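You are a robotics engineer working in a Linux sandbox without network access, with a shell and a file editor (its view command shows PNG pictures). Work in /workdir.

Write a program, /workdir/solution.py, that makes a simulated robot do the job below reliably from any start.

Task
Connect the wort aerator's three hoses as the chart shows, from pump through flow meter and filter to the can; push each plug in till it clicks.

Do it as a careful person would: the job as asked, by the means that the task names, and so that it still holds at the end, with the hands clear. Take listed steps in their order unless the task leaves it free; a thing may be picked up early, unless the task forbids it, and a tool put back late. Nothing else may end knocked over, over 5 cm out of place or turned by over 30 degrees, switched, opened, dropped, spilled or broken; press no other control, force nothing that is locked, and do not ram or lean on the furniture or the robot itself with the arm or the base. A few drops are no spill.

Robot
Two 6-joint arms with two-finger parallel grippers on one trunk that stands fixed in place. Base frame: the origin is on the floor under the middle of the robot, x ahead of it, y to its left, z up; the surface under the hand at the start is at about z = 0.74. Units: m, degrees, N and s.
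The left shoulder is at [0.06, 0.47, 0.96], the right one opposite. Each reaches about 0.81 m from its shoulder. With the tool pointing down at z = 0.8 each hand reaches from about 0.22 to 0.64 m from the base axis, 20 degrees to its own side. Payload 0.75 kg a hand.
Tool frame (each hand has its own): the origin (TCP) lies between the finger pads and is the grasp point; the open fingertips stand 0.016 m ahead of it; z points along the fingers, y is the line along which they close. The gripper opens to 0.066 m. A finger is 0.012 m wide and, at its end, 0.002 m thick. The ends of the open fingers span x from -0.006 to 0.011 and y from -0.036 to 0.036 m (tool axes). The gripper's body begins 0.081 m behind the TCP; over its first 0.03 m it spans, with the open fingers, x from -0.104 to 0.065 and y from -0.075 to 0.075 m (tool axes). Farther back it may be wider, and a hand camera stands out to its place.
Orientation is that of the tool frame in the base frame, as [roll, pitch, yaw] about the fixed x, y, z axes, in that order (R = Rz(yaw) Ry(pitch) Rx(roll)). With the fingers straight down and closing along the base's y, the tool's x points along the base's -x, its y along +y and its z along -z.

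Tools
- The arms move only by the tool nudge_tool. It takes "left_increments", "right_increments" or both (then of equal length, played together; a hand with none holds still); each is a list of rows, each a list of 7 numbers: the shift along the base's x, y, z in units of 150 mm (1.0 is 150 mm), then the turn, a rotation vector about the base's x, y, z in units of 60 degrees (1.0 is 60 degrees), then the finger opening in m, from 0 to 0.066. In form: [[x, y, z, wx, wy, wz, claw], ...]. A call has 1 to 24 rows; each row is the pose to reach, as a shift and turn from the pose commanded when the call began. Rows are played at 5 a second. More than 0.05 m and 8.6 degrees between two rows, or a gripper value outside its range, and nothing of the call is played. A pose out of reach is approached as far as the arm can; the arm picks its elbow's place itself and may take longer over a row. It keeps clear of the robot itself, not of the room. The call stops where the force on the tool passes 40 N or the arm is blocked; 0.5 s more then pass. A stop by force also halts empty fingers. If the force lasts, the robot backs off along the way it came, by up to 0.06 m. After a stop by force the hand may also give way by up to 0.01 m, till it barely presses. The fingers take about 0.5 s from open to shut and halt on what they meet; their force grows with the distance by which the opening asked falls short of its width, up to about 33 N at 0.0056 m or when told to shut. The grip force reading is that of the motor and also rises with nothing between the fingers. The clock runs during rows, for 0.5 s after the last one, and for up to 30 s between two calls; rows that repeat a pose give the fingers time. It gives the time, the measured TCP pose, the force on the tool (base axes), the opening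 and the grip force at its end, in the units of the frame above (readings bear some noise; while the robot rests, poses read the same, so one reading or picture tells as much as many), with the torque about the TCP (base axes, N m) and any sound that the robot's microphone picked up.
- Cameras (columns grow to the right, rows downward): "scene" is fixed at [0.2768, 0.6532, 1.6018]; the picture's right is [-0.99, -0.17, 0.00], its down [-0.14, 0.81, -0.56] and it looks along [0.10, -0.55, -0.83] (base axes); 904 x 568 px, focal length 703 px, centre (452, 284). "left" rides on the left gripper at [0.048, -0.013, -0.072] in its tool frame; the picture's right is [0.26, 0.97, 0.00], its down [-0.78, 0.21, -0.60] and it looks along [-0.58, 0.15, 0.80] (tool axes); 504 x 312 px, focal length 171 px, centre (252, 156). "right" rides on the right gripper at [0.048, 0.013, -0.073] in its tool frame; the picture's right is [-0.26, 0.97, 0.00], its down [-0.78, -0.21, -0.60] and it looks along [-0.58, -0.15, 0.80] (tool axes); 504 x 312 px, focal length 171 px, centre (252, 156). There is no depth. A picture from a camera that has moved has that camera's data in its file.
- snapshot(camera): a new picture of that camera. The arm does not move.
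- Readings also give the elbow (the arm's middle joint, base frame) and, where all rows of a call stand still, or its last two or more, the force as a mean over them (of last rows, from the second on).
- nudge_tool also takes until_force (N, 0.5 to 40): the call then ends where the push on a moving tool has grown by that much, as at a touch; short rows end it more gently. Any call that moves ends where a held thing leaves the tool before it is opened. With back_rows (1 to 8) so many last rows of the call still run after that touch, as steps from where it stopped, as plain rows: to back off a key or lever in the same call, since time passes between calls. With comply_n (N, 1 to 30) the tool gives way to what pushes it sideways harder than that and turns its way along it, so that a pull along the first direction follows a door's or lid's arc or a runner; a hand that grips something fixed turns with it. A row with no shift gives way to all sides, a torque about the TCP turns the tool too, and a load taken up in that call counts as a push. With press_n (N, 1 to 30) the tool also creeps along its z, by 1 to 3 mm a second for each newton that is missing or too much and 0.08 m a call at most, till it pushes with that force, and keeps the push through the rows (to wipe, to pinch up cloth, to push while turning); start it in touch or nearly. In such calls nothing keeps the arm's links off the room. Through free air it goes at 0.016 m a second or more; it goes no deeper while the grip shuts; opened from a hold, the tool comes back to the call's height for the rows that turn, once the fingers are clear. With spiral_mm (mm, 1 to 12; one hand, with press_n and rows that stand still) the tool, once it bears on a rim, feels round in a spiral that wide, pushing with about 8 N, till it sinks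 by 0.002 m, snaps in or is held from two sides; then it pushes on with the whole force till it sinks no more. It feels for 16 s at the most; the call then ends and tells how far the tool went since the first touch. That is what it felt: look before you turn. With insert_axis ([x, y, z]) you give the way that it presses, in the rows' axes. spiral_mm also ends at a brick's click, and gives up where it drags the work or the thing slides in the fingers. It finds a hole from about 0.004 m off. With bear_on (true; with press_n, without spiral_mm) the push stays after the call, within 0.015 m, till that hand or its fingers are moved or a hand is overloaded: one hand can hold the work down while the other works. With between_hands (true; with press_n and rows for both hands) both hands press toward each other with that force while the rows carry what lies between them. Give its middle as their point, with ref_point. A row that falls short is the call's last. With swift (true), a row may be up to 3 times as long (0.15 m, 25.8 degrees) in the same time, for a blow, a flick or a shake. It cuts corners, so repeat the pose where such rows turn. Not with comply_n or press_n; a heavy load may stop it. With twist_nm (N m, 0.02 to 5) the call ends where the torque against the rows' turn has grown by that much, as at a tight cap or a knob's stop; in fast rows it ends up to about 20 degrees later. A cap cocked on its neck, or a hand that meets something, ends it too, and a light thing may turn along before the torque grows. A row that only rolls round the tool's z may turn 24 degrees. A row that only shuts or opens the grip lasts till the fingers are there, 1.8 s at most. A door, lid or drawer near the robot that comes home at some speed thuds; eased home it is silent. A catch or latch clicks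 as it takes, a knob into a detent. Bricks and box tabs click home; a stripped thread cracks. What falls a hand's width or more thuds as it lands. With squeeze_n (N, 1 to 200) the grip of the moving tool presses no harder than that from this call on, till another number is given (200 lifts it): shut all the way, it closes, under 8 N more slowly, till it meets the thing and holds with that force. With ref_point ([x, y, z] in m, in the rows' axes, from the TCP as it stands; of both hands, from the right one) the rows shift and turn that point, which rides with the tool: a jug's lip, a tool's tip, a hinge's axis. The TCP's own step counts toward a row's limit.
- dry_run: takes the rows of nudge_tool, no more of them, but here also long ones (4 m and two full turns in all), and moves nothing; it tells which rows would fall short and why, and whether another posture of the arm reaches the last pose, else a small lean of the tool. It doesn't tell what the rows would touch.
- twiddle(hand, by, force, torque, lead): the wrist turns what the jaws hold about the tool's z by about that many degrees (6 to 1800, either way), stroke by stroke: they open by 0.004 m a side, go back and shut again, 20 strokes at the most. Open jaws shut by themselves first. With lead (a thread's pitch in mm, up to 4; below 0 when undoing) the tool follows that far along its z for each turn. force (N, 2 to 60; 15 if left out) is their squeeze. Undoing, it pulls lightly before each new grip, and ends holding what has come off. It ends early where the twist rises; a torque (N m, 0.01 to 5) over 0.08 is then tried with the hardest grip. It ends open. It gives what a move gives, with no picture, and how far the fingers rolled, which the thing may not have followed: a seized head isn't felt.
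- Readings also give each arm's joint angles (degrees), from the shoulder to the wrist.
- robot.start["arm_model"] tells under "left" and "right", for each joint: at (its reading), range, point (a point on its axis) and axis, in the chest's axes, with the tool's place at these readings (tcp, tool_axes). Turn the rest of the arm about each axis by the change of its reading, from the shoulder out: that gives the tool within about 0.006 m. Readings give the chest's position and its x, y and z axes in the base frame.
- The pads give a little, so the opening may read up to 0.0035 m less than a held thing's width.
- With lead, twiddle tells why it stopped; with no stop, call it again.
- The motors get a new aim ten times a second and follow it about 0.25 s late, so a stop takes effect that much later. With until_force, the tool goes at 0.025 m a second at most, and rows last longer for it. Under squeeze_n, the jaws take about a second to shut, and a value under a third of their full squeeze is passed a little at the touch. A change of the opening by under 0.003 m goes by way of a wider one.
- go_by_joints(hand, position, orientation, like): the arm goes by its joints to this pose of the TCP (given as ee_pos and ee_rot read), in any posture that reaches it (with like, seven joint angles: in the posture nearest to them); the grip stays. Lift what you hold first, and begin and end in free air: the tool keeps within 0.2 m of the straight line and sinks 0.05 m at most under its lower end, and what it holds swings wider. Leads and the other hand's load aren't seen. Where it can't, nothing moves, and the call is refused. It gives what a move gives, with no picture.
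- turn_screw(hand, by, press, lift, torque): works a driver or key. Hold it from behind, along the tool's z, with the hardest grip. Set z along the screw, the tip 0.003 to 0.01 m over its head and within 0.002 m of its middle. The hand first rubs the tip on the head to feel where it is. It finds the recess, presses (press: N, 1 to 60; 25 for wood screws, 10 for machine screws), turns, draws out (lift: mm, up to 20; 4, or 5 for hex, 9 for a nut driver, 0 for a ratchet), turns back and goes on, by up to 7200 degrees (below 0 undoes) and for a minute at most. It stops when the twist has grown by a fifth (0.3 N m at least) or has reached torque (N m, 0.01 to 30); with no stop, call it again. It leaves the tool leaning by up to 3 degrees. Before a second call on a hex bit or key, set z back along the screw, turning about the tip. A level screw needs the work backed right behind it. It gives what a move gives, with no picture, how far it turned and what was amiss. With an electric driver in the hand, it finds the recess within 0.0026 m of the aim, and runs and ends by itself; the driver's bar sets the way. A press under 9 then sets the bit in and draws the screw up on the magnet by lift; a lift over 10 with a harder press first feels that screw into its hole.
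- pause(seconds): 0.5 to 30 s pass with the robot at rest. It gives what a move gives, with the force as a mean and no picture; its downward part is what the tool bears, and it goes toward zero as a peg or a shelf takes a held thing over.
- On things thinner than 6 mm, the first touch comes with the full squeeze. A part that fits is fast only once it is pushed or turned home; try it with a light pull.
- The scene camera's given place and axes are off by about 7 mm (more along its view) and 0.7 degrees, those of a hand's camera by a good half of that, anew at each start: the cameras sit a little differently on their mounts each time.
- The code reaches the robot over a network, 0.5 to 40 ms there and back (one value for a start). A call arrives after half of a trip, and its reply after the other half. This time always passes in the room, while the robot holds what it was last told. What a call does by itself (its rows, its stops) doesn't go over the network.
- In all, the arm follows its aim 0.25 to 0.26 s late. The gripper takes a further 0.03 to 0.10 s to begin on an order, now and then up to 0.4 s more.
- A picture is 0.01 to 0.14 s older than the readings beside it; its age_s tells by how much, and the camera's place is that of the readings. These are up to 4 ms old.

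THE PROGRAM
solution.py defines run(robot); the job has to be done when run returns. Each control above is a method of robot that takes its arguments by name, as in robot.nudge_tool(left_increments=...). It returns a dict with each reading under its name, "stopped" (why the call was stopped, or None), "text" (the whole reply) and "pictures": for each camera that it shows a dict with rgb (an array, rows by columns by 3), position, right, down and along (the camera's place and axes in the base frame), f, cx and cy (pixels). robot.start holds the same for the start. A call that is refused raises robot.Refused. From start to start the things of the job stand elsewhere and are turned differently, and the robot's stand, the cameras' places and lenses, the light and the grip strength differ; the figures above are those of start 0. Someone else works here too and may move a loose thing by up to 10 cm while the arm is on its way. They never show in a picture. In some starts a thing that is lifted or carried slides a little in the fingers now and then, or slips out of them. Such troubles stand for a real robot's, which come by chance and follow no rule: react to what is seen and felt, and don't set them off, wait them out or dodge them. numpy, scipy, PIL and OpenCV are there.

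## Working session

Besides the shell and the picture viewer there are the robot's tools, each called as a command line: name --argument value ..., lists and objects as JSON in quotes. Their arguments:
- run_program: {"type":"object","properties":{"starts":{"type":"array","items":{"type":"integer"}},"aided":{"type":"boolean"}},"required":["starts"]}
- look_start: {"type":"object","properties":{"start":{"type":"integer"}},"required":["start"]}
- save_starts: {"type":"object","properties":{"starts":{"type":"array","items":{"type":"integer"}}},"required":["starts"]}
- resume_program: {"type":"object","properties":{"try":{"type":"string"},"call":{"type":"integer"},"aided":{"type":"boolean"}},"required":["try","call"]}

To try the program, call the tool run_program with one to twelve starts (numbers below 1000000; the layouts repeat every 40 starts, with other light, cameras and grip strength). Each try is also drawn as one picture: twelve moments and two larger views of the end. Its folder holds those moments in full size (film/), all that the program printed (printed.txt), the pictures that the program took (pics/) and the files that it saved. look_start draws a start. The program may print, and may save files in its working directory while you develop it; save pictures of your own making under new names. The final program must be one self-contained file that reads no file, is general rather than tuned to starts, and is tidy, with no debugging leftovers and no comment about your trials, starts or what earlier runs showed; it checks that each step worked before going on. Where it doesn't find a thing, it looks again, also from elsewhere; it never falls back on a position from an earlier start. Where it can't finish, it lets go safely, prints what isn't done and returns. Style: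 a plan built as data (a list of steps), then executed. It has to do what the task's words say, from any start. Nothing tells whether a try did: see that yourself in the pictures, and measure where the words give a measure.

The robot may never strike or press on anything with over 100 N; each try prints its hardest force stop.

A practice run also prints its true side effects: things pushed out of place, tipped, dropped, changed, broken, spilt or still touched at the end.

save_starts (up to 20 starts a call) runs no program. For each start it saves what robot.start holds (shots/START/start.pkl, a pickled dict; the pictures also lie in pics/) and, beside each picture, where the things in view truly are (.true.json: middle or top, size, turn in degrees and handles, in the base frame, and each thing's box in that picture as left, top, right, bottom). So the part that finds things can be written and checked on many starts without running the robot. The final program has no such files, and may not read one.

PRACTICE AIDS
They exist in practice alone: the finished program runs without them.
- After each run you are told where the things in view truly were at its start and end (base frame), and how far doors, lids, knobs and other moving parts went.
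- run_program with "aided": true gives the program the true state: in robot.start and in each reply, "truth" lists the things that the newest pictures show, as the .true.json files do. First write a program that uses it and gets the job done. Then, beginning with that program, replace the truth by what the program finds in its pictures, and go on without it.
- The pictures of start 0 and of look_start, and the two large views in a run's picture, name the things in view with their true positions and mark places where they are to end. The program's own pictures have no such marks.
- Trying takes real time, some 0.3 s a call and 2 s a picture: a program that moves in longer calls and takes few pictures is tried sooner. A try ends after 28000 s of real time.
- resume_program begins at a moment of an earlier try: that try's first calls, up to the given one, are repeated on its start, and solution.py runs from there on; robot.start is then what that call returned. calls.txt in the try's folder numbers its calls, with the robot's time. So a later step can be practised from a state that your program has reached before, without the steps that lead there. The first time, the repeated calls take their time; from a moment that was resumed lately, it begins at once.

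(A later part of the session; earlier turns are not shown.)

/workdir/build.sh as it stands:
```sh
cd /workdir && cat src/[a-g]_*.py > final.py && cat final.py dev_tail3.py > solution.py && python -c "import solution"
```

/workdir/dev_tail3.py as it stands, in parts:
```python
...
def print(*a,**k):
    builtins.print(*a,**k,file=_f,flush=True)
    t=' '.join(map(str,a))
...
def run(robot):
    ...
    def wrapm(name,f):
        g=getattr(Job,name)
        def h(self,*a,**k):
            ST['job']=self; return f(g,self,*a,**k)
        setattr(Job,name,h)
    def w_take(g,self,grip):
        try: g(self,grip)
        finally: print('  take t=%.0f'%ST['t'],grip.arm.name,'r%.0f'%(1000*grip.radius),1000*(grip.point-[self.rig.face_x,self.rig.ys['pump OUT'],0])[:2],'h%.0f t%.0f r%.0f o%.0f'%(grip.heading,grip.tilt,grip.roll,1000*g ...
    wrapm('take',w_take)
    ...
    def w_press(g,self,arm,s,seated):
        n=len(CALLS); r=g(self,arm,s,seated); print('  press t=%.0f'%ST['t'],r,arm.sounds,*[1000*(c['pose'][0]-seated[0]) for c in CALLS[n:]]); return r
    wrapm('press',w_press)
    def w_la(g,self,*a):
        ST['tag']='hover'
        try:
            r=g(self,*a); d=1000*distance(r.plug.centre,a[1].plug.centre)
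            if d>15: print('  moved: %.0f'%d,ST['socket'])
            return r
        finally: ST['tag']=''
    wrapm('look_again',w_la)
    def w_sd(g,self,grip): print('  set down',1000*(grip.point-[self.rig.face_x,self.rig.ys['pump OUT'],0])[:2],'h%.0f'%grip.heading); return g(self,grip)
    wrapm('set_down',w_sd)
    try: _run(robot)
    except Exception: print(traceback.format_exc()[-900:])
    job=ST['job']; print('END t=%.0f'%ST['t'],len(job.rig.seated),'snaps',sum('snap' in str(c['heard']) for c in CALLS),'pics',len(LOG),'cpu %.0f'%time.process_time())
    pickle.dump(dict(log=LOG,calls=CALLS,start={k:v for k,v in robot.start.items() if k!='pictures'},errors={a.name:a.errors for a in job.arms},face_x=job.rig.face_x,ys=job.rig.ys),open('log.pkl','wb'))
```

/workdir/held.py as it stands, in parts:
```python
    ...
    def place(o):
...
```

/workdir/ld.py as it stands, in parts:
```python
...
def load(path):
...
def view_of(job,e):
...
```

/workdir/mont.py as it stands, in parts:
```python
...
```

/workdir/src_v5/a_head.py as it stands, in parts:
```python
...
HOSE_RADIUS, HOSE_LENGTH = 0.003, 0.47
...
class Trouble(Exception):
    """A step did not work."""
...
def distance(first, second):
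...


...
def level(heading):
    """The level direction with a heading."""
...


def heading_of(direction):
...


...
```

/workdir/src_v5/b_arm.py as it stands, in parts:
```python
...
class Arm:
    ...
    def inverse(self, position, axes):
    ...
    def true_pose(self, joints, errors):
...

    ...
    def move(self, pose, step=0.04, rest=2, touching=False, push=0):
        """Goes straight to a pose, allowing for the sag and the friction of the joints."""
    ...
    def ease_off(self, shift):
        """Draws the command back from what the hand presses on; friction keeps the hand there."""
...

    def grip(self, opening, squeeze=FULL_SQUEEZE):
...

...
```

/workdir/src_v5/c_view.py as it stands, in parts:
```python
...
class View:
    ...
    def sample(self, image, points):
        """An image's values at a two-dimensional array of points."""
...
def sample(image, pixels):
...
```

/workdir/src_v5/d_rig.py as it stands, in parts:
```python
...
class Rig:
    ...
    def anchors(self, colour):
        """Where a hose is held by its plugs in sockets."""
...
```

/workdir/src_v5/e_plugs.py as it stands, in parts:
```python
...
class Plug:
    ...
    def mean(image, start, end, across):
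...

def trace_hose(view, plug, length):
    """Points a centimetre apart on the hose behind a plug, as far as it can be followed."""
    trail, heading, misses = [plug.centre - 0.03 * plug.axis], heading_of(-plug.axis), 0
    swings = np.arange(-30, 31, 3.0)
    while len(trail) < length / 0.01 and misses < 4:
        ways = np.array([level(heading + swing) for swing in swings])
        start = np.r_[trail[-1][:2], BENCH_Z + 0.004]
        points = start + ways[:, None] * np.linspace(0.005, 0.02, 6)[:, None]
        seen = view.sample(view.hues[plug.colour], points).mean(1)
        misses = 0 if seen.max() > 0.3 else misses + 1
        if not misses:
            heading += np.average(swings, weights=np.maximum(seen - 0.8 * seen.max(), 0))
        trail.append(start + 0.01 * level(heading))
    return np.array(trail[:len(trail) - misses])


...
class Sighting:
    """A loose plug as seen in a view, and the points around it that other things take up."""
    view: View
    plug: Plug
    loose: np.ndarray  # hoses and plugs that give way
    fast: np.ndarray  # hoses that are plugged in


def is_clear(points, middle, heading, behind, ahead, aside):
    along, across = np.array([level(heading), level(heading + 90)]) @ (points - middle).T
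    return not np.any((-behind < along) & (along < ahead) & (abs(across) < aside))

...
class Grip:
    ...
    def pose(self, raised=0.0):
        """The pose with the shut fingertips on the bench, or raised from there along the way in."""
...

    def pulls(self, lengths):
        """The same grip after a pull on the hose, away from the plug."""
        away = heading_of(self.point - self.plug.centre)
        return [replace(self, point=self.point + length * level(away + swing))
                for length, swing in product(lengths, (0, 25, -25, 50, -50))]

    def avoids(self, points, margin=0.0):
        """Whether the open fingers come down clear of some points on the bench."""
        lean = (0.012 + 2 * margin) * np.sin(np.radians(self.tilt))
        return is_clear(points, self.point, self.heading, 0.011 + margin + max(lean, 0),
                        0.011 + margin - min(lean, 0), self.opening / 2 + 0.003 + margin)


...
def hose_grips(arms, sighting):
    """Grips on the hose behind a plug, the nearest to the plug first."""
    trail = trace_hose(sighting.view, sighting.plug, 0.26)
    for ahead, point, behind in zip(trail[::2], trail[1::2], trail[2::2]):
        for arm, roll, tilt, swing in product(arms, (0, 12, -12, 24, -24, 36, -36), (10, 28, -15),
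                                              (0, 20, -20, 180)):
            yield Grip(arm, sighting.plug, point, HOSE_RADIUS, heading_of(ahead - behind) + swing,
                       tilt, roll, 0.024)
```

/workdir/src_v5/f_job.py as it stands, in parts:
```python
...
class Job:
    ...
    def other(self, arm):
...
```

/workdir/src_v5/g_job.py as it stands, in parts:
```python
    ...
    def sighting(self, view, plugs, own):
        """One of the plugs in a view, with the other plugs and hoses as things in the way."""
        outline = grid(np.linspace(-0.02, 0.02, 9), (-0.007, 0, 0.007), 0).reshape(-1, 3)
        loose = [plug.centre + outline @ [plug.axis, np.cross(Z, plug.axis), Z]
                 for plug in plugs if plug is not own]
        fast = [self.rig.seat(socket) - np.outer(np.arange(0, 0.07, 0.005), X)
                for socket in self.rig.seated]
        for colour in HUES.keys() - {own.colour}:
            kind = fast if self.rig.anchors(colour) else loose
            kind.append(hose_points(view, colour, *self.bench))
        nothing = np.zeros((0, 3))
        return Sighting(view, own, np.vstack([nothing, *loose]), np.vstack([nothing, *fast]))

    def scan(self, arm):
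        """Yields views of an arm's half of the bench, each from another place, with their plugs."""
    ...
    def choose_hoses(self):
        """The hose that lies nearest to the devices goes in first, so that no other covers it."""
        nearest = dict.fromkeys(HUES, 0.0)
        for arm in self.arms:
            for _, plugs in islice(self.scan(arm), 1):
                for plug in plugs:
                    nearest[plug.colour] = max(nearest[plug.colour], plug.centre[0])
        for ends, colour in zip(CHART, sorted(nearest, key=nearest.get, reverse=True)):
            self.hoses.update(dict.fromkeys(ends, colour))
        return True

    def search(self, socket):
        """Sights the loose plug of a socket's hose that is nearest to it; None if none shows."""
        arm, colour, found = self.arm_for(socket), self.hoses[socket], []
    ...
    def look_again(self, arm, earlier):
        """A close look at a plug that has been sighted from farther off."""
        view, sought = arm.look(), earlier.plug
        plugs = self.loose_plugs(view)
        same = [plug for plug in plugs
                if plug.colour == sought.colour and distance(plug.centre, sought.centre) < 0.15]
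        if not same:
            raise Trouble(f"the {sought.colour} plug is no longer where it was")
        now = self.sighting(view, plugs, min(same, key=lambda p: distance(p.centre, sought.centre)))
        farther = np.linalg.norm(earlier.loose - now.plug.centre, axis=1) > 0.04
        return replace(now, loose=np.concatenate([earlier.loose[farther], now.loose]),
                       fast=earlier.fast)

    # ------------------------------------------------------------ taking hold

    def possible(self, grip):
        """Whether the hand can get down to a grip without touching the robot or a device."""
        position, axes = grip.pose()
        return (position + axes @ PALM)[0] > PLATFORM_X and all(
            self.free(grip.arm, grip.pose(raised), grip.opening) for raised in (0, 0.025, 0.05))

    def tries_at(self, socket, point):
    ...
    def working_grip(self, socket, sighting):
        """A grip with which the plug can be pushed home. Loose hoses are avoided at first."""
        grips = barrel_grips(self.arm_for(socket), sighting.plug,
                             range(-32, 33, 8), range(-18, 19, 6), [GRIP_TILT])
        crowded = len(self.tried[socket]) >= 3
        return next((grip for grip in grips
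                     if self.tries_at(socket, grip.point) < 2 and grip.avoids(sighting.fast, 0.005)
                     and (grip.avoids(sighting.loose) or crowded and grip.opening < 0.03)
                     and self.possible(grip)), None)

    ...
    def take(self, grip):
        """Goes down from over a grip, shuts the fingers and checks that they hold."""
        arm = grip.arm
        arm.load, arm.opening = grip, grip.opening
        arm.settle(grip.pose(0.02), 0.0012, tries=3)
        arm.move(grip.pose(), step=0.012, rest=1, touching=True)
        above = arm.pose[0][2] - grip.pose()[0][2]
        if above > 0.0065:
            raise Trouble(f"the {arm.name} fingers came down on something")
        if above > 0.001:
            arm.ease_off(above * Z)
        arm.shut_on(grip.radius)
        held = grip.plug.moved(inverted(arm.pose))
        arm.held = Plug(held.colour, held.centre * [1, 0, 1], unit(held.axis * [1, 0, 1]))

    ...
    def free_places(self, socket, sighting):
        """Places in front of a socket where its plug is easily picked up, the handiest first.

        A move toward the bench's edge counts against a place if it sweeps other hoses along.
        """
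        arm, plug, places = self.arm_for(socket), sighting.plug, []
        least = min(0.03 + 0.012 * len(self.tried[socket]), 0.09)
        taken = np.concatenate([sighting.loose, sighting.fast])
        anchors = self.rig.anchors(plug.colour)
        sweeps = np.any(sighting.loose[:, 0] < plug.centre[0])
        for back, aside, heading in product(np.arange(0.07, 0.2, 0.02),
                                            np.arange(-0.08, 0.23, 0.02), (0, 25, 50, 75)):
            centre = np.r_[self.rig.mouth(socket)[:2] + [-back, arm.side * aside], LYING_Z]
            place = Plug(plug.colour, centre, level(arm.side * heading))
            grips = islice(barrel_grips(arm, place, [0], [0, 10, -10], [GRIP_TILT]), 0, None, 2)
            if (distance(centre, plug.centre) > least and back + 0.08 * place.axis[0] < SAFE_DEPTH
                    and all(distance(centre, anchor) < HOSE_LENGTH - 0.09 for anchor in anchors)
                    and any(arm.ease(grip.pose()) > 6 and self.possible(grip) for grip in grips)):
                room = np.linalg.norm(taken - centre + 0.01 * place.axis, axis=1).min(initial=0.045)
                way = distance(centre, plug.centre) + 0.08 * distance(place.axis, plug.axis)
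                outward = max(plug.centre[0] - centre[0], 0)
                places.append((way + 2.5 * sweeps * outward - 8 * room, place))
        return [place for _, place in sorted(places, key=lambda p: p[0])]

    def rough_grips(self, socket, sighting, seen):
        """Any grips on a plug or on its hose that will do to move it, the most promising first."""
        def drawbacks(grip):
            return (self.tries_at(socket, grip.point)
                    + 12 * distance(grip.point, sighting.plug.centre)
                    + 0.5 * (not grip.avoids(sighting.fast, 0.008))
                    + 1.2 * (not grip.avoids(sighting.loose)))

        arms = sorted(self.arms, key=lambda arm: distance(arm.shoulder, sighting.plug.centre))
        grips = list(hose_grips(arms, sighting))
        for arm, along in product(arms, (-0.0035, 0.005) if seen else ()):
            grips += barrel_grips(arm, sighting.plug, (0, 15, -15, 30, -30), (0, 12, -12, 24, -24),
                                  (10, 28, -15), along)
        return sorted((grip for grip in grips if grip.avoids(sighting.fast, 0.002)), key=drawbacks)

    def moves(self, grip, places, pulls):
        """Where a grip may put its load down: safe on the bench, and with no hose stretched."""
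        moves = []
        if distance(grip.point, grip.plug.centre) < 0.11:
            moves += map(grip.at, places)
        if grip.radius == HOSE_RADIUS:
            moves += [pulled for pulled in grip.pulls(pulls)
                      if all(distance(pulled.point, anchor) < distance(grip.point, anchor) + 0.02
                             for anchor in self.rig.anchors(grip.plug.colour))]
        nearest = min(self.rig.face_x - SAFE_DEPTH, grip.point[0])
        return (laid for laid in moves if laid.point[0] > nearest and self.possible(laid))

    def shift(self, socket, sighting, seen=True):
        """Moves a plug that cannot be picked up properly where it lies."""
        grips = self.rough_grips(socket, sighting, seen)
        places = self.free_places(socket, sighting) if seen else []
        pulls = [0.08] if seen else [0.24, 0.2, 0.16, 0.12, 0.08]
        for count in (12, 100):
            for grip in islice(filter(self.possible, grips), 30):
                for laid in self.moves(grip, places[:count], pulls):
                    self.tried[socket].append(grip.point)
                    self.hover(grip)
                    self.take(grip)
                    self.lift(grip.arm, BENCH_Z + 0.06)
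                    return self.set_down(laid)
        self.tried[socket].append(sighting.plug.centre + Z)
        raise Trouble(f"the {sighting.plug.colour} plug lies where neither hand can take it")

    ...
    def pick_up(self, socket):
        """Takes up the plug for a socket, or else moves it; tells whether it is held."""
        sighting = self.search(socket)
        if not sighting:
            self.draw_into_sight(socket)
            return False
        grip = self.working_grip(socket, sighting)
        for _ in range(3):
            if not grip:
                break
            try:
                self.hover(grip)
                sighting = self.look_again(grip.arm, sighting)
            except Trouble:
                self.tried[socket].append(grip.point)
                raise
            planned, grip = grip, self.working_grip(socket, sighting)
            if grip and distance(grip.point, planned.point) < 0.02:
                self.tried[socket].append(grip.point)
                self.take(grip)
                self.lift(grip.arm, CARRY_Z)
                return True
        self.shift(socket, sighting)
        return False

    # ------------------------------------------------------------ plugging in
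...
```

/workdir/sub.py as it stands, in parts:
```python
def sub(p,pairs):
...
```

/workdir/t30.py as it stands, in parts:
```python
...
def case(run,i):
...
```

View /workdir/view/a.png

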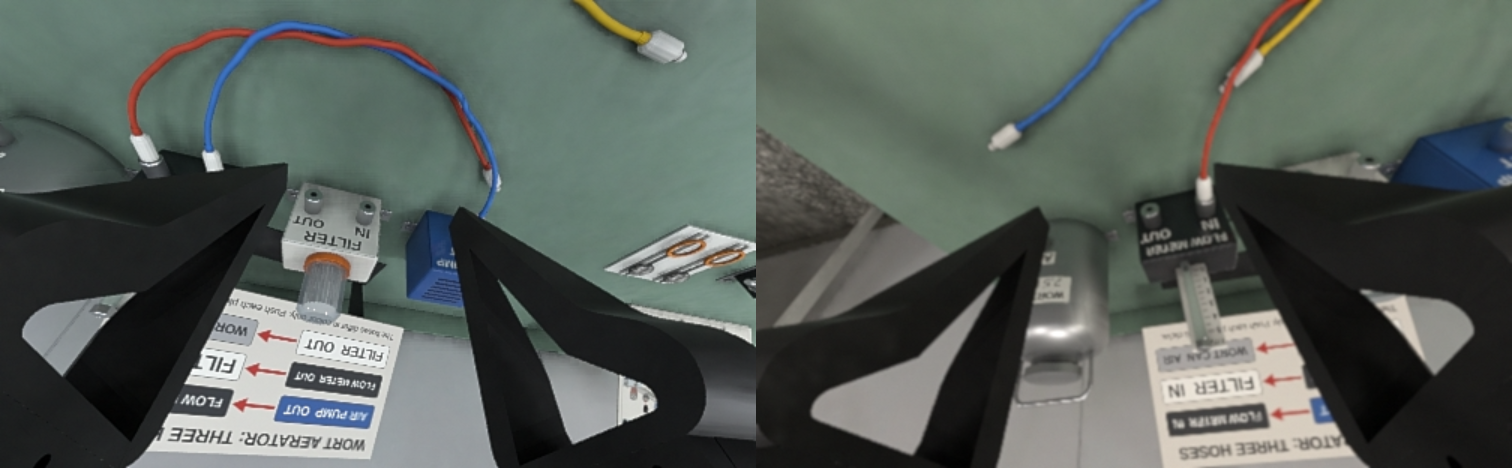

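```bash
cd /workdir && python - <<'E'
from ld import *
L,job=load('runs/045_start131/log.pkl')
np.set_printoptions(precision=1)
for a in job.arms: print(a.name,np.degrees(a.errors[:6]),1000*a.errors[6:12])
for lo,hi in ((205,210),(229,238),(281,288)):
  print()
  for c in L['calls']:
    if lo<c['t']<hi and c['arm']=='right' and c['load']:
        a=job.right; s=a.true_pose(a.inverse(*c['sent']),a.errors)[0]
        print('%.1f'%c['t'],'pose',1000*(c['pose'][0]-c['load'][0]),'prev sent',1000*(s-c['load'][0]),'F',c['F'],'w %.1f'%(1000*c['w']),np.degrees(c['read']))
E
```

```text
left [-0.5  0.7  0.2  2.1  1.  -2.3] [ 4.6 -1.9  7.8  6.3 -6.4 -2.4]
right [ 0.3 -0.  -0.1 -1.3 -0.8  1.2] [-4.6  1.9  0.3  1.6  0.5  4.1]

205.9 pose [-0.9  3.1 19.8] prev sent [-0.4  3.8 42.8] F [-7.2, -11.4, 2.3] w 30.0 [ 58.2 -19.7  42.7 -34.1  64.7  90.9]
206.9 pose [-0.1  1.2 18.2] prev sent [ 4.   5.5 22. ] F [5.4, 10.0, -4.3] w 30.0 [ 58.  -19.8  43.  -33.7  64.5  90.6]
207.8 pose [-0.2 -1.3 16.3] prev sent [ 4.4  3.  31.8] F [10.3, 16.0, -4.8] w 30.0 [ 57.8 -19.7  43.2 -33.7  64.6  90.5]
209.3 pose [2.5 4.2 9.1] prev sent [ 5.3  1.6 34. ] F [-0.1, 1.2, 3.1] w 30.0 [ 57.8 -19.   43.3 -34.3  62.1  91.8]

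229.3 pose [3.3 2.3 7.2] prev sent [7.3 5.2 7.5] F [-4.8, -8.3, 0.3] w 29.7 [ 57.7 -18.4  42.4 -34.2  63.   91. ]
231.6 pose [4.3 2.6 9.7] prev sent [ 7.3  5.1 13.8] F [-3.4, -5.8, 1.7] w 15.2 [ 57.7 -18.4  42.1 -34.3  63.3  91. ]
233.3 pose [4.3 2.6 9.7] prev sent [ 7.3  5.1 13.8] F [0.4, 0.4, -0.1] w 19.6 [ 57.7 -18.4  42.1 -34.3  63.3  91. ]
234.9 pose [4.3 2.5 9.7] prev sent [ 7.3  5.1 13.8] F [-0.6, 0.4, -0.2] w 14.4 [ 57.7 -18.4  42.1 -34.3  63.3  91. ]
236.2 pose [-13.6   2.5  23.3] prev sent [ 7.3  5.1 13.8] F [9.1, 14.8, -4.8] w 14.4 [ 59.3 -22.2  47.  -34.9  63.2  93.2]
237.6 pose [-15.7   1.4  72.9] prev sent [-12.2   8.9  42.1] F [3.5, 6.4, -5.5] w 14.4 [ 59.4 -27.4  47.1 -33.2  67.5  89.3]

283.8 pose [0.6 1.4 5.7] prev sent [4.2 4.3 6.6] F [-4.9, -4.4, 2.4] w 14.6 [ 45.  -37.4  77.5   5.1  31.1 130.5]
285.6 pose [0.5 1.8 5.8] prev sent [4.2 4.3 6.6] F [-0.7, -0.8, -0.2] w 18.7 [ 45.  -37.4  77.5   5.5  31.1 130.3]
287.1 pose [ 3.7  2.4 11.3] prev sent [4.2 4.3 6.6] F [-1.4, -2.5, 2.2] w 0.2 [ 44.9 -37.8  77.3   5.1  31.2 130.6]
```

```bash
cd /workdir && cat runs/04[145]_start*/dev.txt | grep -c "  take"; cat runs/04[145]_start*/dev.txt | grep -E "^(plug into|check|find)" | sed -E 's/^[^:]*: //; s/left|right|red|blue|yellow//g; s/[0-9]+\.[0-9]/N/' | sort | uniq -c; grep -B1 -E "came down|shut on" runs/04[145]_start*/dev.txt | grep take | sed 's/runs.//; s/.dev.txt//'
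```

```text
268
      2 the  arm stopped: out of reach
      1 the  arm stopped: stopped in row 3 ( hand): the held thing  the tool; the commanded pose is now the measu one
      8 the  fingers came down on something
     17 the  fingers shut on N mm
     13 the  plug lies where neither hand can take it
041_start26-  take t=374 right r8 [-253.8 -533.8] h-74 t32 r0 o30 off [-0.2 -0.6  1.1] w 21.4 F 2
041_start27-  take t=170 right r8 [-198.9 -448.1] h-99 t32 r0 o30 off [ 0.  -0.4  1.1] w 29.6 F 2
041_start27-  take t=345 right r8 [-248.1 -539.1] h-80 t32 r0 o33 off [-0.8  1.2  0.9] w 24.1 F 3
041_start33-  take t=159 right r8 [ -70.  -374.5] h-92 t10 r0 o30 off [-0.8 -0.6  3.2] w 22.7 F 3
041_start33-  take t=293 right r3 [ -77.3 -347.1] h-81 t-15 r12 o24 off [3.8 1.9 5.3] w 0.0 F 25
041_start33-  take t=326 right r8 [ -70.9 -403.6] h-89 t10 r0 o30 off [-0.5  1.   2.9] w 21.5 F 2
041_start46-  take t=461 left r3 [-209.6 -218.6] h52 t10 r0 o24 off [ 2.8 -1.4  0.6] w 15.7 F 2
041_start46-  take t=594 left r8 [-113.8  119.7] h86 t32 r0 o30 off [1.  0.9 1.4] w 27.7 F 2
041_start51-  take t=78 left r8 [-35.3 -42.8] h71 t32 r0 o33 off [-1.8  2.9  1.6] w 34.1 F 2
041_start51-  take t=389 left r8 [-164.   52.] h92 t32 r0 o30 off [-0.2 -0.1  3.9] w 24.8 F 2
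041_start51-  take t=416 left r8 [-164.1   52.4] h92 t32 r0 o30 off [-2.1  0.7  4. ] w 26.2 F 2
041_start68-  take t=308 left r8 [-123.5   54.1] h88 t32 r0 o30 off [0.1 0.8 2.5] w 30.6 F 2
041_start68-  take t=338 left r8 [-123.3   53.5] h88 t32 r0 o30 off [-0.6 -1.3  2.5] w 25.2 F 3
041_start68-  take t=445 left r8 [-117.1   30.2] h69 t32 r0 o30 off [0.4 0.2 2.5] w 31.0 F 3
044_start108-  take t=208 right r8 [ -41.7 -385.4] h-88 t-15 r12 o36 off [ 2.3 -0.3  4.5] w 29.7 F 15
044_start108-  take t=242 right r8 [ -43.3 -385.4] h-90 t10 r12 o36 off [2.5 0.9 1.8] w 30.0 F 16
044_start33-  take t=82 left r3 [ -68.5 -152.5] h73 t10 r0 o24 off [ 1.1 -2.6  7.7] w 23.9 F 0
045_start126-  take t=166 right r3 [  -8.2 -364.5] h-53 t10 r36 o24 off [-0.4  2.5  6.6] w 24.0 F 0
045_start126-  take t=261 right r8 [-123.2 -356.6] h-44 t32 r18 o29 off [0.1 0.3 8.3] w 29.5 F 1
045_start126-  take t=279 right r8 [-125.3 -355.5] h-43 t32 r18 o29 off [0.3 2.6 8.3] w 29.9 F 0
045_start126-  take t=367 right r8 [-124.9 -383.8] h-49 t32 r12 o26 off [ 0.9 -0.4  7.8] w 26.9 F 1
045_start126-  take t=385 right r8 [-125.  -383.8] h-49 t32 r12 o26 off [0.1 0.4 7.7] w 26.7 F 1
045_start127-  take t=316 right r8 [-175.2 -440.3] h-90 t32 r6 o33 off [0.8 4.  7.7] w 33.5 F 0
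045_start131-  take t=209 right r8 [ -55.5 -295.1] h-18 t32 r0 o30 off [2.5 4.2 9.1] w 30.0 F 0
045_start131-  take t=287 right r8 [ -81.7 -344.1] h-91 t-15 r12 o42 off [ 3.7  2.4 11.3] w 0.2 F 26
```

```bash
cd /workdir && python - <<'E'
from sub import sub
sub('src/e_plugs.py',[
('''    fast: np.ndarray  # hoses that are plugged in
''','''    fast: np.ndarray  # hoses that are plugged in

    def room_at(self, point):
        """How far other things are from a point, up to what the fingers need."""
        return np.linalg.norm(np.r_[self.loose, self.fast] - point, axis=1).min(initial=0.045)
'''),
(('    def pulls(self, lengths):','    def avoids('),'''    def shifted(self, lengths, heading, swings):
        """The same grip after straight moves of some lengths, in directions around a heading."""
        return [replace(self, point=self.point + length * level(heading + swing))
                for length, swing in product(lengths, swings)]

'''),
])
sub('src/g_job.py',[
('''        taken = np.concatenate([sighting.loose, sighting.fast])
''',''),
('''                room = np.linalg.norm(taken - centre + 0.01 * place.axis, axis=1).min(initial=0.045)
''','''                room = sighting.room_at(centre - 0.01 * place.axis)
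'''),
('''                    + 0.5 * (not grip.avoids(sighting.fast, 0.008))
''','''                    + 0.5 * (not grip.avoids(sighting.fast, 0.008))
                    + 3 * (not grip.avoids(sighting.fast, 0.002))
'''),
('''        grips = list(hose_grips(arms, sighting))
''','''        grips = [grip for grip in hose_grips(arms, sighting) if grip.avoids(sighting.fast, 0.002)]
'''),
('''        return sorted((grip for grip in grips if grip.avoids(sighting.fast, 0.002)), key=drawbacks)
''','''        return sorted(grips, key=drawbacks)
'''),
(('    def moves(self, grip, places, pulls):','        nearest = min(self.rig.face_x - SAFE'),'''    def moves(self, grip, sighting, places, pulls):
        """Where a grip may put its load down: safe on the bench, and with no hose stretched.

        Fingers that may have a plugged-in hose between them go only a little way aside.
        """
        moves = []
        if not grip.avoids(sighting.fast, 0.002):
            moves += sorted(grip.shifted([0.055], 0, (90, -90, 112, -112, 60, -60, 30, -30)),
                            key=lambda laid: -sighting.room_at(laid.point))
        elif distance(grip.point, grip.plug.centre) < 0.11:
            moves += map(grip.at, places)
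        if grip.radius == HOSE_RADIUS:
            away = heading_of(grip.point - grip.plug.centre)
            moves += [pulled for pulled in grip.shifted(pulls, away, (0, 25, -25, 50, -50))
                      if all(distance(pulled.point, anchor) < distance(grip.point, anchor) + 0.02
                             for anchor in self.rig.anchors(grip.plug.colour))]
'''),
('self.moves(grip, places[:count], pulls)','self.moves(grip, sighting, places[:count], pulls)'),
('''        crowded = len(self.tried[socket]) >= 3
        return next((grip for grip in grips
                     if self.tries_at(socket, grip.point) < 2 and grip.avoids(sighting.fast, 0.005)
''','''        tries = self.tries_at(socket, sighting.plug.centre)
        crowded = len(self.tried[socket]) >= 3 and not tries
        return next((grip for grip in grips
                     if tries < 2 and grip.avoids(sighting.fast, 0.005)
'''),
('''                return True
        except Trouble as trouble:
''','''                return True
            troubles.clear()
        except Trouble as trouble:
'''),
])
E
cat > t31.py <<'E'
from t30 import *
for run,i in (('045_start123',28),('045_start123',30),('045_start131',29),('045_start131',30)):
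    c=case(run,i)
    if not c: print(run,i,'none'); continue
    job,s,si=c; o=np.array([job.rig.face_x,job.rig.ys['pump OUT'],0])
    t=time.time(); g=job.rough_grips(s,si,True); p=list(islice(filter(job.possible,g),30)); pl=job.free_places(s,si)
    print(run,len(g),len(p),len(pl),time.time()-t)
    for x in p[:4]: print(x.arm.name,x.radius,1000*(x.point-o)[:2],round(x.heading),x.tilt,x.roll,x.opening,[np.round(1000*(m.point-o)[:2]).tolist() for m in job.moves(x,si,pl[:12],[0.08])])
E
python t31.py; sh build.sh
```

```text
045_start123 600 8 209 2.652728796005249
left 0.008 [-60.1393   9.1762] 19 28 12 0.041999999999999996 [[-81.0, 60.0], [-60.0, -46.0], [-81.0, -42.0]]
left 0.008 [-60.1393   9.1762] 19 28 12 0.035 [[-81.0, 60.0], [-60.0, -46.0], [-81.0, -42.0]]
left 0.008 [-60.1393   9.1762] 34 28 24 0.036 [[-60.0, -46.0], [-81.0, -42.0]]
left 0.008 [-60.1393   9.1762] 19 28 24 0.041999999999999996 [[-81.0, 60.0], [-33.0, -38.0], [-60.0, -46.0], [-81.0, -42.0]]
045_start123 600 8 209 1.8809049129486084
left 0.008 [-60.8043   8.5646] 51 28 -24 0.023 [[-33.0, -39.0], [-61.0, -46.0], [-33.0, 56.0], [-81.0, -42.0]]
left 0.008 [-60.8043   8.5646] 21 28 12 0.041999999999999996 [[-81.0, 60.0], [-61.0, -46.0], [-81.0, -42.0]]
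left 0.008 [-60.8043   8.5646] 36 28 24 0.036 [[-61.0, -46.0], [-81.0, -42.0]]
left 0.008 [-60.8043   8.5646] 21 28 24 0.041999999999999996 [[-81.0, 60.0], [-33.0, -39.0], [-61.0, -46.0], [-81.0, -42.0]]
045_start131 600 30 313 1.6462337970733643
right 0.008 [-115.6679 -275.5348] -52 10 0 0.03 [[-136.0, -327.0], [-116.0, -331.0], [-88.0, -323.0], [-68.0, -303.0]]
right 0.008 [-115.6679 -275.5348] -52 10 0 0.023 [[-136.0, -327.0], [-116.0, -331.0], [-88.0, -323.0], [-68.0, -303.0]]
right 0.008 [-115.6679 -275.5348] -52 -15 0 0.03 [[-136.0, -327.0], [-116.0, -331.0], [-136.0, -225.0]]
right 0.008 [-115.6679 -275.5348] -52 -15 0 0.023 [[-136.0, -327.0], [-116.0, -331.0], [-136.0, -225.0]]
045_start131 600 30 313 1.5324695110321045
right 0.008 [-116.1729 -278.0958] -55 10 0 0.03 [[-137.0, -329.0], [-116.0, -333.0], [-89.0, -326.0], [-69.0, -306.0]]
right 0.008 [-116.1729 -278.0958] -55 10 0 0.023 [[-137.0, -329.0], [-116.0, -333.0], [-89.0, -326.0], [-69.0, -306.0]]
right 0.008 [-116.1729 -278.0958] -55 -15 0 0.03 [[-137.0, -329.0], [-116.0, -333.0], [-137.0, -227.0]]
right 0.008 [-116.1729 -278.0958] -55 -15 0 0.023 [[-137.0, -329.0], [-116.0, -333.0], [-137.0, -227.0]]
```

```bash
cd /workdir && python - <<'E'
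from sub import sub
sub('src/g_job.py',[
('''            moves += sorted(grip.shifted([0.055], 0, (90, -90, 112, -112, 60, -60, 30, -30)),
                            key=lambda laid: -sighting.room_at(laid.point))
''','''            aside = grip.shifted([0.055], 0, (90, -90, 112, -112, 60, -60, 30, -30))
            moves += sorted((laid for laid in aside if laid.point[0] < self.rig.face_x - 0.055),
                            key=lambda laid: -sighting.room_at(laid.point))
'''),
])
sub('dev_tail3.py',[
("    wrapm('set_down',w_sd)\n","""    wrapm('set_down',w_sd)
    def w_mv(g,self,grip,si,*a):
        for m in g(self,grip,si,*a):
            if not grip.avoids(si.fast,0.002): print('  brush: t=%.0f'%ST['t'],ST['socket'])
            yield m
    wrapm('moves',w_mv)
""")])
E
sh build.sh
```

```text
(no output)
```

run_program --starts '[123,131,126,163,171,83]'

```text
start 123: the program ran to its end; ended at 639 s after 378 calls; force stops 0; side effects: none; picture: runs/046_start123/film.png
truly, at the start (base frame, m): yellow hose middle [0.317, 0.121, 0.744]; hose plug middle [0.34, 0.382, 0.748], turned 177.0 degrees; hose plug middle [0.316, -0.141, 0.748], turned -2.0 degrees; red hose middle [0.486, 0.093, 0.746]; hose plug middle [0.513, 0.347, 0.748], turned 173.0 degrees; hose plug middle [0.52, -0.161, 0.748], turned 2.0 degrees; blue hose middle [0.502, -0.033, 0.744]; hose plug middle [0.561, 0.221, 0.748], turned 175.0 degrees; hose plug middle [0.471, -0.291, 0.748], turned -6.0 degrees
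truly, at the end (base frame, m): yellow hose middle [0.449, -0.065, 0.764]; hose plug middle [0.555, 0.105, 0.79], turned 90.0 degrees; hose plug middle [0.556, -0.24, 0.79], turned -140.0 degrees; red hose middle [0.442, 0.069, 0.763]; hose plug middle [0.556, 0.175, 0.79], turned -88.0 degrees; hose plug middle [0.556, -0.08, 0.79], turned 91.0 degrees; blue hose middle [0.447, 0.147, 0.759]; hose plug middle [0.556, 0.32, 0.79], turned 87.0 degrees; hose plug middle [0.555, -0.01, 0.79], turned -99.0 degrees
   ! 177.6 right None stopped in row 17 (right hand): the held thing left the tool o0
plug into meter IN: the right arm stopped: stopped in row 17 (right hand): the held thing left the tool; the commanded pose is now
plug into meter OUT: the right fingers came down on something
plug into filter IN: the left fingers shut on 0.1 mm
  brush: t=401 filter IN
  push_on: t=581 pump OUT 1.3
END t=639 6 snaps 6 pics 55 cpu 50

start 131: the program ran to its end; ended at 610 s after 357 calls; force stops 0; side effects: none; picture: runs/046_start131/film.png
truly, at the start (base frame, m): yellow hose middle [0.398, 0.137, 0.745]; hose plug middle [0.369, 0.395, 0.748], turned 9.0 degrees; hose plug middle [0.46, -0.115, 0.748], turned -170.0 degrees; red hose middle [0.408, -0.021, 0.744]; hose plug middle [0.48, 0.23, 0.748], turned 169.0 degrees; hose plug middle [0.357, -0.278, 0.748], turned -9.0 degrees; blue hose middle [0.368, -0.077, 0.746]; hose plug middle [0.409, 0.166, 0.748], turned -41.0 degrees; hose plug middle [0.414, -0.328, 0.748], turned 2.0 degrees
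truly, at the end (base frame, m): yellow hose middle [0.397, -0.011, 0.76]; hose plug middle [0.506, 0.125, 0.79], turned -90.0 degrees; hose plug middle [0.506, -0.13, 0.79], turned 98.0 degrees; red hose middle [0.395, 0.105, 0.762]; hose plug middle [0.506, 0.27, 0.79], turned 88.0 degrees; hose plug middle [0.506, -0.06, 0.79], turned 150.0 degrees; blue hose middle [0.403, -0.105, 0.765]; hose plug middle [0.506, 0.055, 0.79], turned 85.0 degrees; hose plug middle [0.506, -0.29, 0.79], turned -89.0 degrees
plug into meter IN: the right fingers shut on 0.0 mm
plug into meter IN: the right fingers came down on something
END t=610 6 snaps 6 pics 53 cpu 47

start 126: the program ran to its end; ended at 566 s after 330 calls; force stops 0; side effects: none; picture: runs/046_start126/film.png
truly, at the start (base frame, m): yellow hose middle [0.427, 0.235, 0.744]; hose plug middle [0.451, 0.495, 0.748], turned 176.0 degrees; hose plug middle [0.426, -0.027, 0.748], turned -2.0 degrees; red hose middle [0.485, 0.118, 0.744]; hose plug middle [0.462, 0.378, 0.748], turned -173.0 degrees; hose plug middle [0.53, -0.14, 0.748], turned 8.0 degrees; blue hose middle [0.564, 0.137, 0.744]; hose plug middle [0.562, 0.399, 0.748], turned -178.0 degrees; hose plug middle [0.59, -0.124, 0.748], turned 3.0 degrees
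truly, at the end (base frame, m): yellow hose middle [0.447, -0.015, 0.77]; hose plug middle [0.556, 0.155, 0.79], turned -99.0 degrees; hose plug middle [0.555, -0.19, 0.79], turned -89.0 degrees; red hose middle [0.433, 0.091, 0.76]; hose plug middle [0.556, 0.225, 0.79], turned -78.0 degrees; hose plug middle [0.556, -0.03, 0.79], turned 96.0 degrees; blue hose middle [0.444, 0.2, 0.765]; hose plug middle [0.556, 0.37, 0.79], turned 90.0 degrees; hose plug middle [0.556, 0.04, 0.79], turned -91.0 degrees
END t=566 6 snaps 6 pics 51 cpu 46

start 163: the program ran to its end; ended at 467 s after 271 calls; force stops 0; side effects: none; picture: runs/046_start163/film.png
truly, at the start (base frame, m): yellow hose middle [0.317, 0.121, 0.744]; hose plug middle [0.34, 0.382, 0.748], turned 177.0 degrees; hose plug middle [0.316, -0.141, 0.748], turned -2.0 degrees; red hose middle [0.486, 0.093, 0.746]; hose plug middle [0.513, 0.347, 0.748], turned 173.0 degrees; hose plug middle [0.52, -0.161, 0.748], turned 2.0 degrees; blue hose middle [0.502, -0.033, 0.744]; hose plug middle [0.561, 0.221, 0.748], turned 175.0 degrees; hose plug middle [0.471, -0.291, 0.748], turned -6.0 degrees
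truly, at the end (base frame, m): yellow hose middle [0.447, -0.065, 0.769]; hose plug middle [0.556, 0.105, 0.79], turned 63.0 degrees; hose plug middle [0.556, -0.24, 0.79], turned -92.0 degrees; red hose middle [0.432, 0.048, 0.76]; hose plug middle [0.556, 0.175, 0.789], turned 89.0 degrees; hose plug middle [0.556, -0.08, 0.79], turned 91.0 degrees; blue hose middle [0.444, 0.156, 0.769]; hose plug middle [0.556, 0.32, 0.79], turned 92.0 degrees; hose plug middle [0.556, -0.01, 0.79], turned 93.0 degrees
  held:  [-3.7 -0.3  4.1] pitch -4.9
END t=467 6 snaps 6 pics 46 cpu 36

start 171: the program ran to its end; ended at 594 s after 339 calls; force stops 0; side effects: none; picture: runs/046_start171/film.png
truly, at the start (base frame, m): yellow hose middle [0.398, 0.137, 0.745]; hose plug middle [0.369, 0.395, 0.748], turned 9.0 degrees; hose plug middle [0.46, -0.115, 0.748], turned -170.0 degrees; red hose middle [0.408, -0.021, 0.744]; hose plug middle [0.48, 0.23, 0.748], turned 169.0 degrees; hose plug middle [0.357, -0.278, 0.748], turned -9.0 degrees; blue hose middle [0.368, -0.077, 0.746]; hose plug middle [0.409, 0.166, 0.748], turned -41.0 degrees; hose plug middle [0.414, -0.328, 0.748], turned 2.0 degrees
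truly, at the end (base frame, m): yellow hose middle [0.382, 0.004, 0.761]; hose plug middle [0.506, 0.125, 0.79], turned -90.0 degrees; hose plug middle [0.506, -0.13, 0.79], turned 91.0 degrees; red hose middle [0.394, 0.106, 0.767]; hose plug middle [0.506, 0.27, 0.79], turned 88.0 degrees; hose plug middle [0.506, -0.06, 0.79], turned -92.0 degrees; blue hose middle [0.398, -0.116, 0.767]; hose plug middle [0.506, 0.055, 0.79], turned -80.0 degrees; hose plug middle [0.506, -0.29, 0.79], turned -99.0 degrees
END t=594 6 snaps 6 pics 50 cpu 50

start 83: the program ran to its end; ended at 161 s after 78 calls; force stops 0; side effects: none; picture: runs/046_start83/film.png
truly, at the start (base frame, m): yellow hose middle [0.317, 0.121, 0.744]; hose plug middle [0.34, 0.382, 0.748], turned 177.0 degrees; hose plug middle [0.316, -0.141, 0.748], turned -2.0 degrees; red hose middle [0.486, 0.093, 0.746]; hose plug middle [0.513, 0.347, 0.748], turned 173.0 degrees; hose plug middle [0.52, -0.161, 0.748], turned 2.0 degrees; blue hose middle [0.502, -0.033, 0.744]; hose plug middle [0.561, 0.221, 0.748], turned 175.0 degrees; hose plug middle [0.471, -0.291, 0.748], turned -6.0 degrees
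truly, at the end (base frame, m): yellow hose middle [0.317, 0.121, 0.744]; hose plug middle [0.34, 0.382, 0.748], turned 177.0 degrees; hose plug middle [0.316, -0.141, 0.748], turned -2.0 degrees; red hose middle [0.486, 0.094, 0.746]; hose plug middle [0.513, 0.347, 0.748], turned 172.0 degrees; hose plug middle [0.52, -0.161, 0.748], turned 2.0 degrees; blue hose middle [0.507, -0.031, 0.744]; hose plug middle [0.586, 0.218, 0.748], turned 162.0 degrees; hose plug middle [0.471, -0.289, 0.748], turned -5.0 degrees
   ! 86.4 left None stopped in row 4 (left hand): the held thing left the tool o0
plug into pump OUT: the left arm stopped: stopped in row 4 (left hand): the held thing left the tool; the commanded pose is now th
plug into pump OUT: the left fingers shut on 0.2 mm
plug into pump OUT: the blue plug lies where neither hand can take it
plug into pump OUT: the blue plug lies where neither hand can take it
plug into pump OUT: the blue plug lies where neither hand can take it
plug into pump OUT: the blue plug lies where neither hand can take it
plug into pump OUT: the blue plug lies where neither hand can take it
plug into pump OUT: the blue plug lies where neither hand can take it
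Not done: plug into pump OUT; plug into meter IN; plug into meter OUT; plug into filter IN; plug into filter OUT; plug into can AI
END t=160 0 snaps 0 pics 22 cpu 50
```

```bash
cd /workdir && head -20 runs/046_start83/dev.txt; python t28.py 046_start83 0 9
```

```text
pump OUT blue t=58
  shift: t=64 pump OUT [  -3.2 -100.4] h82 True
  gentle w 14.6 F 7.2
  take t=85 left r8 [  -3.6 -103.9] h97 t-15 r-24 o36 off [ 3.5 -0.8  4.8] w 13.0 F 33
   ! 86.4 left None stopped in row 4 (left hand): the held thing left the tool o0
plug into pump OUT: the left arm stopped: stopped in row 4 (left hand): the held thing left the tool; the commanded pose is now the measured one
  shift: t=99 pump OUT [   3.6 -100.7] h86 True
  gentle w 0.2 F 8.9
  take t=117 left r3 [  -4.8 -179.6] h54 t28 r-24 o24 off [0.3 0.4 4.2] w 0.2 F 26
plug into pump OUT: the left fingers shut on 0.2 mm
  shift: t=126 pump OUT [  21.3 -102.9] h72 True
plug into pump OUT: the blue plug lies where neither hand can take it
  shift: t=132 pump OUT [  21.7 -103.6] h73 True
plug into pump OUT: the blue plug lies where neither hand can take it
  shift: t=137 pump OUT [  21.5 -103.6] h72 True
plug into pump OUT: the blue plug lies where neither hand can take it
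  shift: t=143 pump OUT [  21.7 -103.4] h71 True
plug into pump OUT: the blue plug lies where neither hand can take it
  shift: t=149 pump OUT [  21.9 -103.4] h71 True
plug into pump OUT: the blue plug lies where neither hand can take it
```

View /workdir/view/a.png

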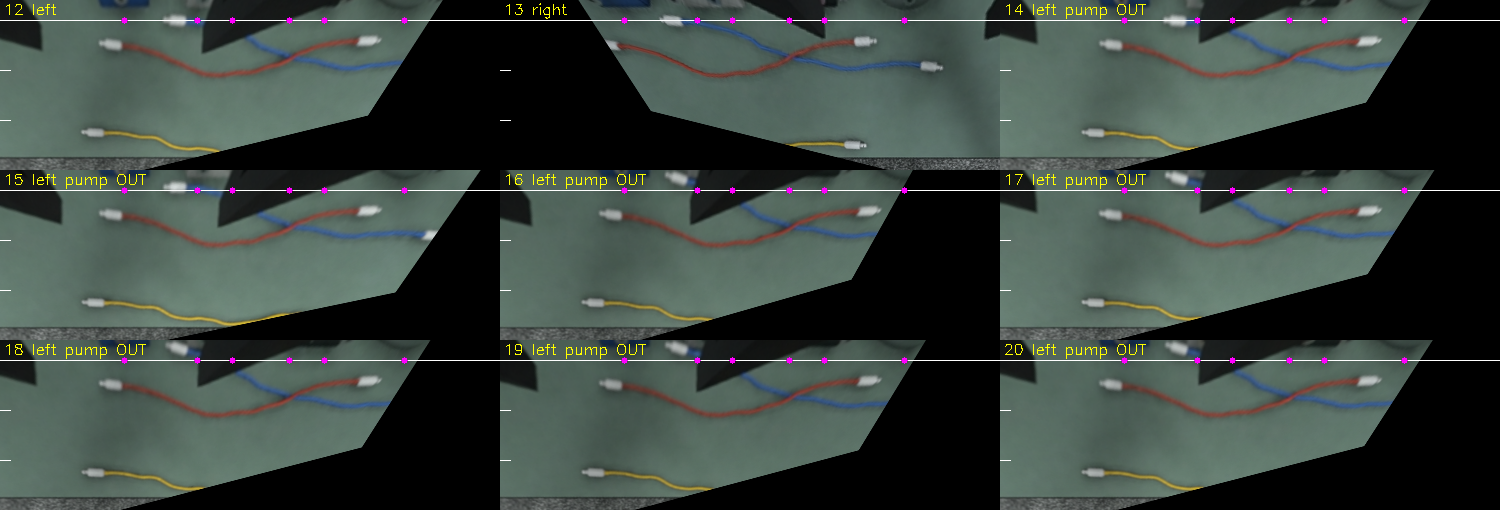

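```bash
cd /workdir && cat > t32.py <<'E'
from ld import *
import sys
R=[]
for p in sorted(sum((glob.glob('runs/%s_start*/log.pkl'%r) for r in sys.argv[1:]),[])):
    L=pickle.load(open(p,'rb')); C=L['calls']
    for l in open(p.replace('log.pkl','dev.txt')):
        m=re.match(r'  take t=(\d+) (\w+) r(\d) \[(.*?)\] h(\S+) t(\S+) r(\S+) o(\d+) off \[(.*?)\] w (\S+)',l)
        if not m: continue
        t=float(m[1]); cs=[c for c in C if c['arm']==m[2] and c['load'] and t-14<c['t']<t+0.6]
        z=[1000*(c['pose'][0][2]-c['load'][0][2]) for c in cs]
        k=next((i for i in range(len(z)) if z[i]<11.5 and all(q<13 for q in z[i:])),None)
        if k is None: continue
        slip=any(c['stopped'] and 'left the tool' in c['stopped'] for c in C if t<c['t']<t+12)
        w=float(m[10]); ok=(2*int(m[3])-3.5<w<2*int(m[3])+0.5) and not slip
        R.append((int(m[3]),abs(float(m[7])),z[k],z[-1],ok,w,slip,p[5:-8],t))
for r in (3,8):
  for lo,hi in ((-9,0),(0,2),(2,3.5),(3.5,5),(5,6.5),(6.5,20)):
    s=[x for x in R if x[0]==r and lo<=x[2]<hi]
    print(r,lo,hi,len(s),'fail',[(x[1],x[5],x[6]) for x in s if not x[4]],'rise %.1f'%np.mean([x[3]-x[2] for x in s] or [0]))
E
python t32.py 044 045 046
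```

```text
3 -9 0 4 fail [] rise -0.4
3 0 2 10 fail [] rise -0.6
3 2 3.5 5 fail [] rise 0.1
3 3.5 5 5 fail [(24.0, 0.2, False)] rise -0.5
3 5 6.5 3 fail [] rise -1.2
3 6.5 20 2 fail [(0.0, 23.9, False), (36.0, 24.0, False)] rise 0.0
8 -9 0 5 fail [] rise -0.1
8 0 2 118 fail [(12.0, 30.0, False)] rise -0.0
8 2 3.5 39 fail [(12.0, 0.2, False)] rise 0.1
8 3.5 5 28 fail [(12.0, 39.7, False), (18.0, 14.5, True), (24.0, 0.1, False), (24.0, 13.0, True)] rise 0.2
8 5 6.5 9 fail [(12.0, 29.7, False), (12.0, 39.3, False), (12.0, 0.0, False)] rise 1.2
8 6.5 20 7 fail [(18.0, 29.5, False), (18.0, 29.9, False), (12.0, 26.9, False), (12.0, 26.7, False), (6.0, 33.5, False), (0.0, 30.0, False), (6.0, 33.0, False)] rise 0.0
```

```bash
cd /workdir && python - <<'E'
from sub import sub
sub('src/e_plugs.py',[
('''def trace_hose(view, plug, length):''','''def trace_hose(views, plug, length):'''),
('''        seen = view.sample(view.hues[plug.colour], points).mean(1)
''','''        seen = np.max([view.sample(view.hues[plug.colour], points) for view in views], 0).mean(1)
'''),
('''    """A loose plug as seen in a view, and the points around it that other things take up."""
    view: View
''','''    """A loose plug as seen in some views, and the points around it that other things take up."""
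    views: list
'''),
('trace_hose(sighting.view, sighting.plug, 0.26)','trace_hose(sighting.views, sighting.plug, 0.26)'),
])
sub('src/g_job.py',[
('''        arm.move(grip.pose(), step=0.012, rest=1, touching=True)
        above = arm.pose[0][2] - grip.pose()[0][2]
        if above > 0.0065:
            raise Trouble(f"the {arm.name} fingers came down on something")
        if above > 0.001:
            arm.ease_off(above * Z)
''','''        deeper = above = 0
        for _ in range(2):  # friction may hold the hand up short of the bench
            deeper = above
            arm.move(grip.pose(-deeper), step=0.012, rest=1, touching=True)
            above = arm.pose[0][2] - grip.pose()[0][2]
            if not 0.003 < above < 0.011:
                break
        if above > 0.0065:
            raise Trouble(f"the {arm.name} fingers came down on something")
        if above + deeper > 0.001:
            arm.ease_off((above + deeper) * Z)
'''),
('''        self.shift(socket, sighting)
        return False
''','''        self.shift(socket, self.look_across(sighting) if self.tried[socket] else sighting)
        return False
'''),
])
sub('src/f_job.py',[
('''                 for plug in plugs if plug is not own]
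''','''                 for plug in plugs if distance(plug.centre, own.centre) > 0.012]
'''),
('return Sighting(view, own,','return Sighting([view], own,'),
('''                       fast=earlier.fast)
''','''                       fast=earlier.fast)

    def look_across(self, earlier):
        """Adds the other arm's view, for what the fingers or the picture's edge hide in the first."""
        for view, plugs in self.scan(self.other(earlier.views[0].arm)):
            now = self.sighting(view, plugs, earlier.plug)
            return Sighting(earlier.views + now.views, earlier.plug,
                            np.r_[earlier.loose, now.loose], np.r_[earlier.fast, now.fast])
        return earlier
'''),
])
sub('dev_tail3.py',[
("""        try: g(self,grip)
        finally: print('  take""","""        n=len(CALLS)
        try: g(self,grip)
        finally: print('  zs',np.array([1000*(c['pose'][0][2]-grip.pose()[0][2]) for c in CALLS[n:]])); print('  take""")])
E
grep -n "def working_grip" -A14 src/*.py; grep -n "^    def take" -B1 -A3 src/*.py; sh build.sh; python - <<'E'
from t30 import *
L,job=load('runs/046_start83/log.pkl'); job,s,si=case('046_start83',17); o=np.array([job.rig.face_x,job.rig.ys['pump OUT'],0])
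v2=view_of(job,L['log'][13])
for vs in (si.views,si.views+[v2]):
    print(np.round(1000*(trace_hose(vs,si.plug,0.26)-o)[:,:2]).tolist())
E
```

```text
src/g_job.py:87:    def working_grip(self, socket, sighting):
src/g_job.py-88-        """A grip with which the plug can be pushed home. Loose hoses are avoided at first."""
src/g_job.py-89-        grips = barrel_grips(self.arm_for(socket), sighting.plug,
src/g_job.py-90-                             range(-32, 33, 8), range(-18, 19, 6), [GRIP_TILT])
src/g_job.py-91-        tries = self.tries_at(socket, sighting.plug.centre)
src/g_job.py-92-        crowded = len(self.tried[socket]) >= 3 and not tries
src/g_job.py-93-        return next((grip for grip in grips
src/g_job.py-94-                     if tries < 2 and grip.avoids(sighting.fast, 0.005)
src/g_job.py-95-                     and (grip.avoids(sighting.loose) or crowded and grip.opening < 0.03)
src/g_job.py-96-                     and self.possible(grip)), None)
src/g_job.py-97-
src/g_job.py-98-    def hover(self, grip):
src/g_job.py-99-        """Brings the open fingers over a grip."""
src/g_job.py-100-        arm = grip.arm
src/g_job.py-101-        self.use(arm)
src/g_job.py-108-
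src/g_job.py:109:    def take(self, grip):
src/g_job.py-110-        """Goes down from over a grip, shuts the fingers and checks that they hold."""
src/g_job.py-111-        arm = grip.arm
src/g_job.py-112-        arm.load, arm.opening = grip, grip.openingTraceback (most recent call last):
  File "<stdin>", line 39, in <module>
  File "/workdir/sub.py", line 5, in sub
    assert s.count(a)==1,(p,a,s.count(a))
           ^^^^^^^^^^^^^
AssertionError: ('src/f_job.py', '                 for plug in plugs if plug is not own]\n', 0)
Traceback (most recent call last):
  File "<stdin>", line 4, in <module>
TypeError: unsupported operand type(s) for +: 'View' and 'list'
```

```bash
cd /workdir && python - <<'E'
from sub import sub
sub('src/g_job.py',[
('''                 for plug in plugs if plug is not own]
''','''                 for plug in plugs if distance(plug.centre, own.centre) > 0.012]
'''),
('return Sighting(view, own,','return Sighting([view], own,'),
('''                       fast=earlier.fast)
''','''                       fast=earlier.fast)

    def look_across(self, earlier):
        """Adds the other arm's view, for what the fingers or the picture's edge have hidden."""
        for view, plugs in self.scan(self.other(earlier.views[0].arm)):
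            now = self.sighting(view, plugs, earlier.plug)
            return Sighting(earlier.views + now.views, earlier.plug,
                            np.r_[earlier.loose, now.loose], np.r_[earlier.fast, now.fast])
        return earlier
'''),
])
sub('dev_tail3.py',[
("""        try: g(self,grip)
        finally: print('  take""","""        n=len(CALLS)
        try: g(self,grip)
        finally: print('  zs',np.array([1000*(c['pose'][0][2]-grip.pose()[0][2]) for c in CALLS[n:]])); print('  take""")])
E
sh build.sh; python - <<'E'
from t30 import *
L,job=load('runs/046_start83/log.pkl'); job,s,si=case('046_start83',17); o=np.array([job.rig.face_x,job.rig.ys['pump OUT'],0])
v2=view_of(job,L['log'][13])
for vs in (si.views,si.views+[v2]):
    print(np.round(1000*(trace_hose(vs,si.plug,0.26)-o)[:,:2]).tolist())
E
```

```text
[[13.0, -132.0], [12.0, -142.0], [13.0, -152.0]]
[[13.0, -132.0], [12.0, -142.0], [13.0, -152.0]]
```

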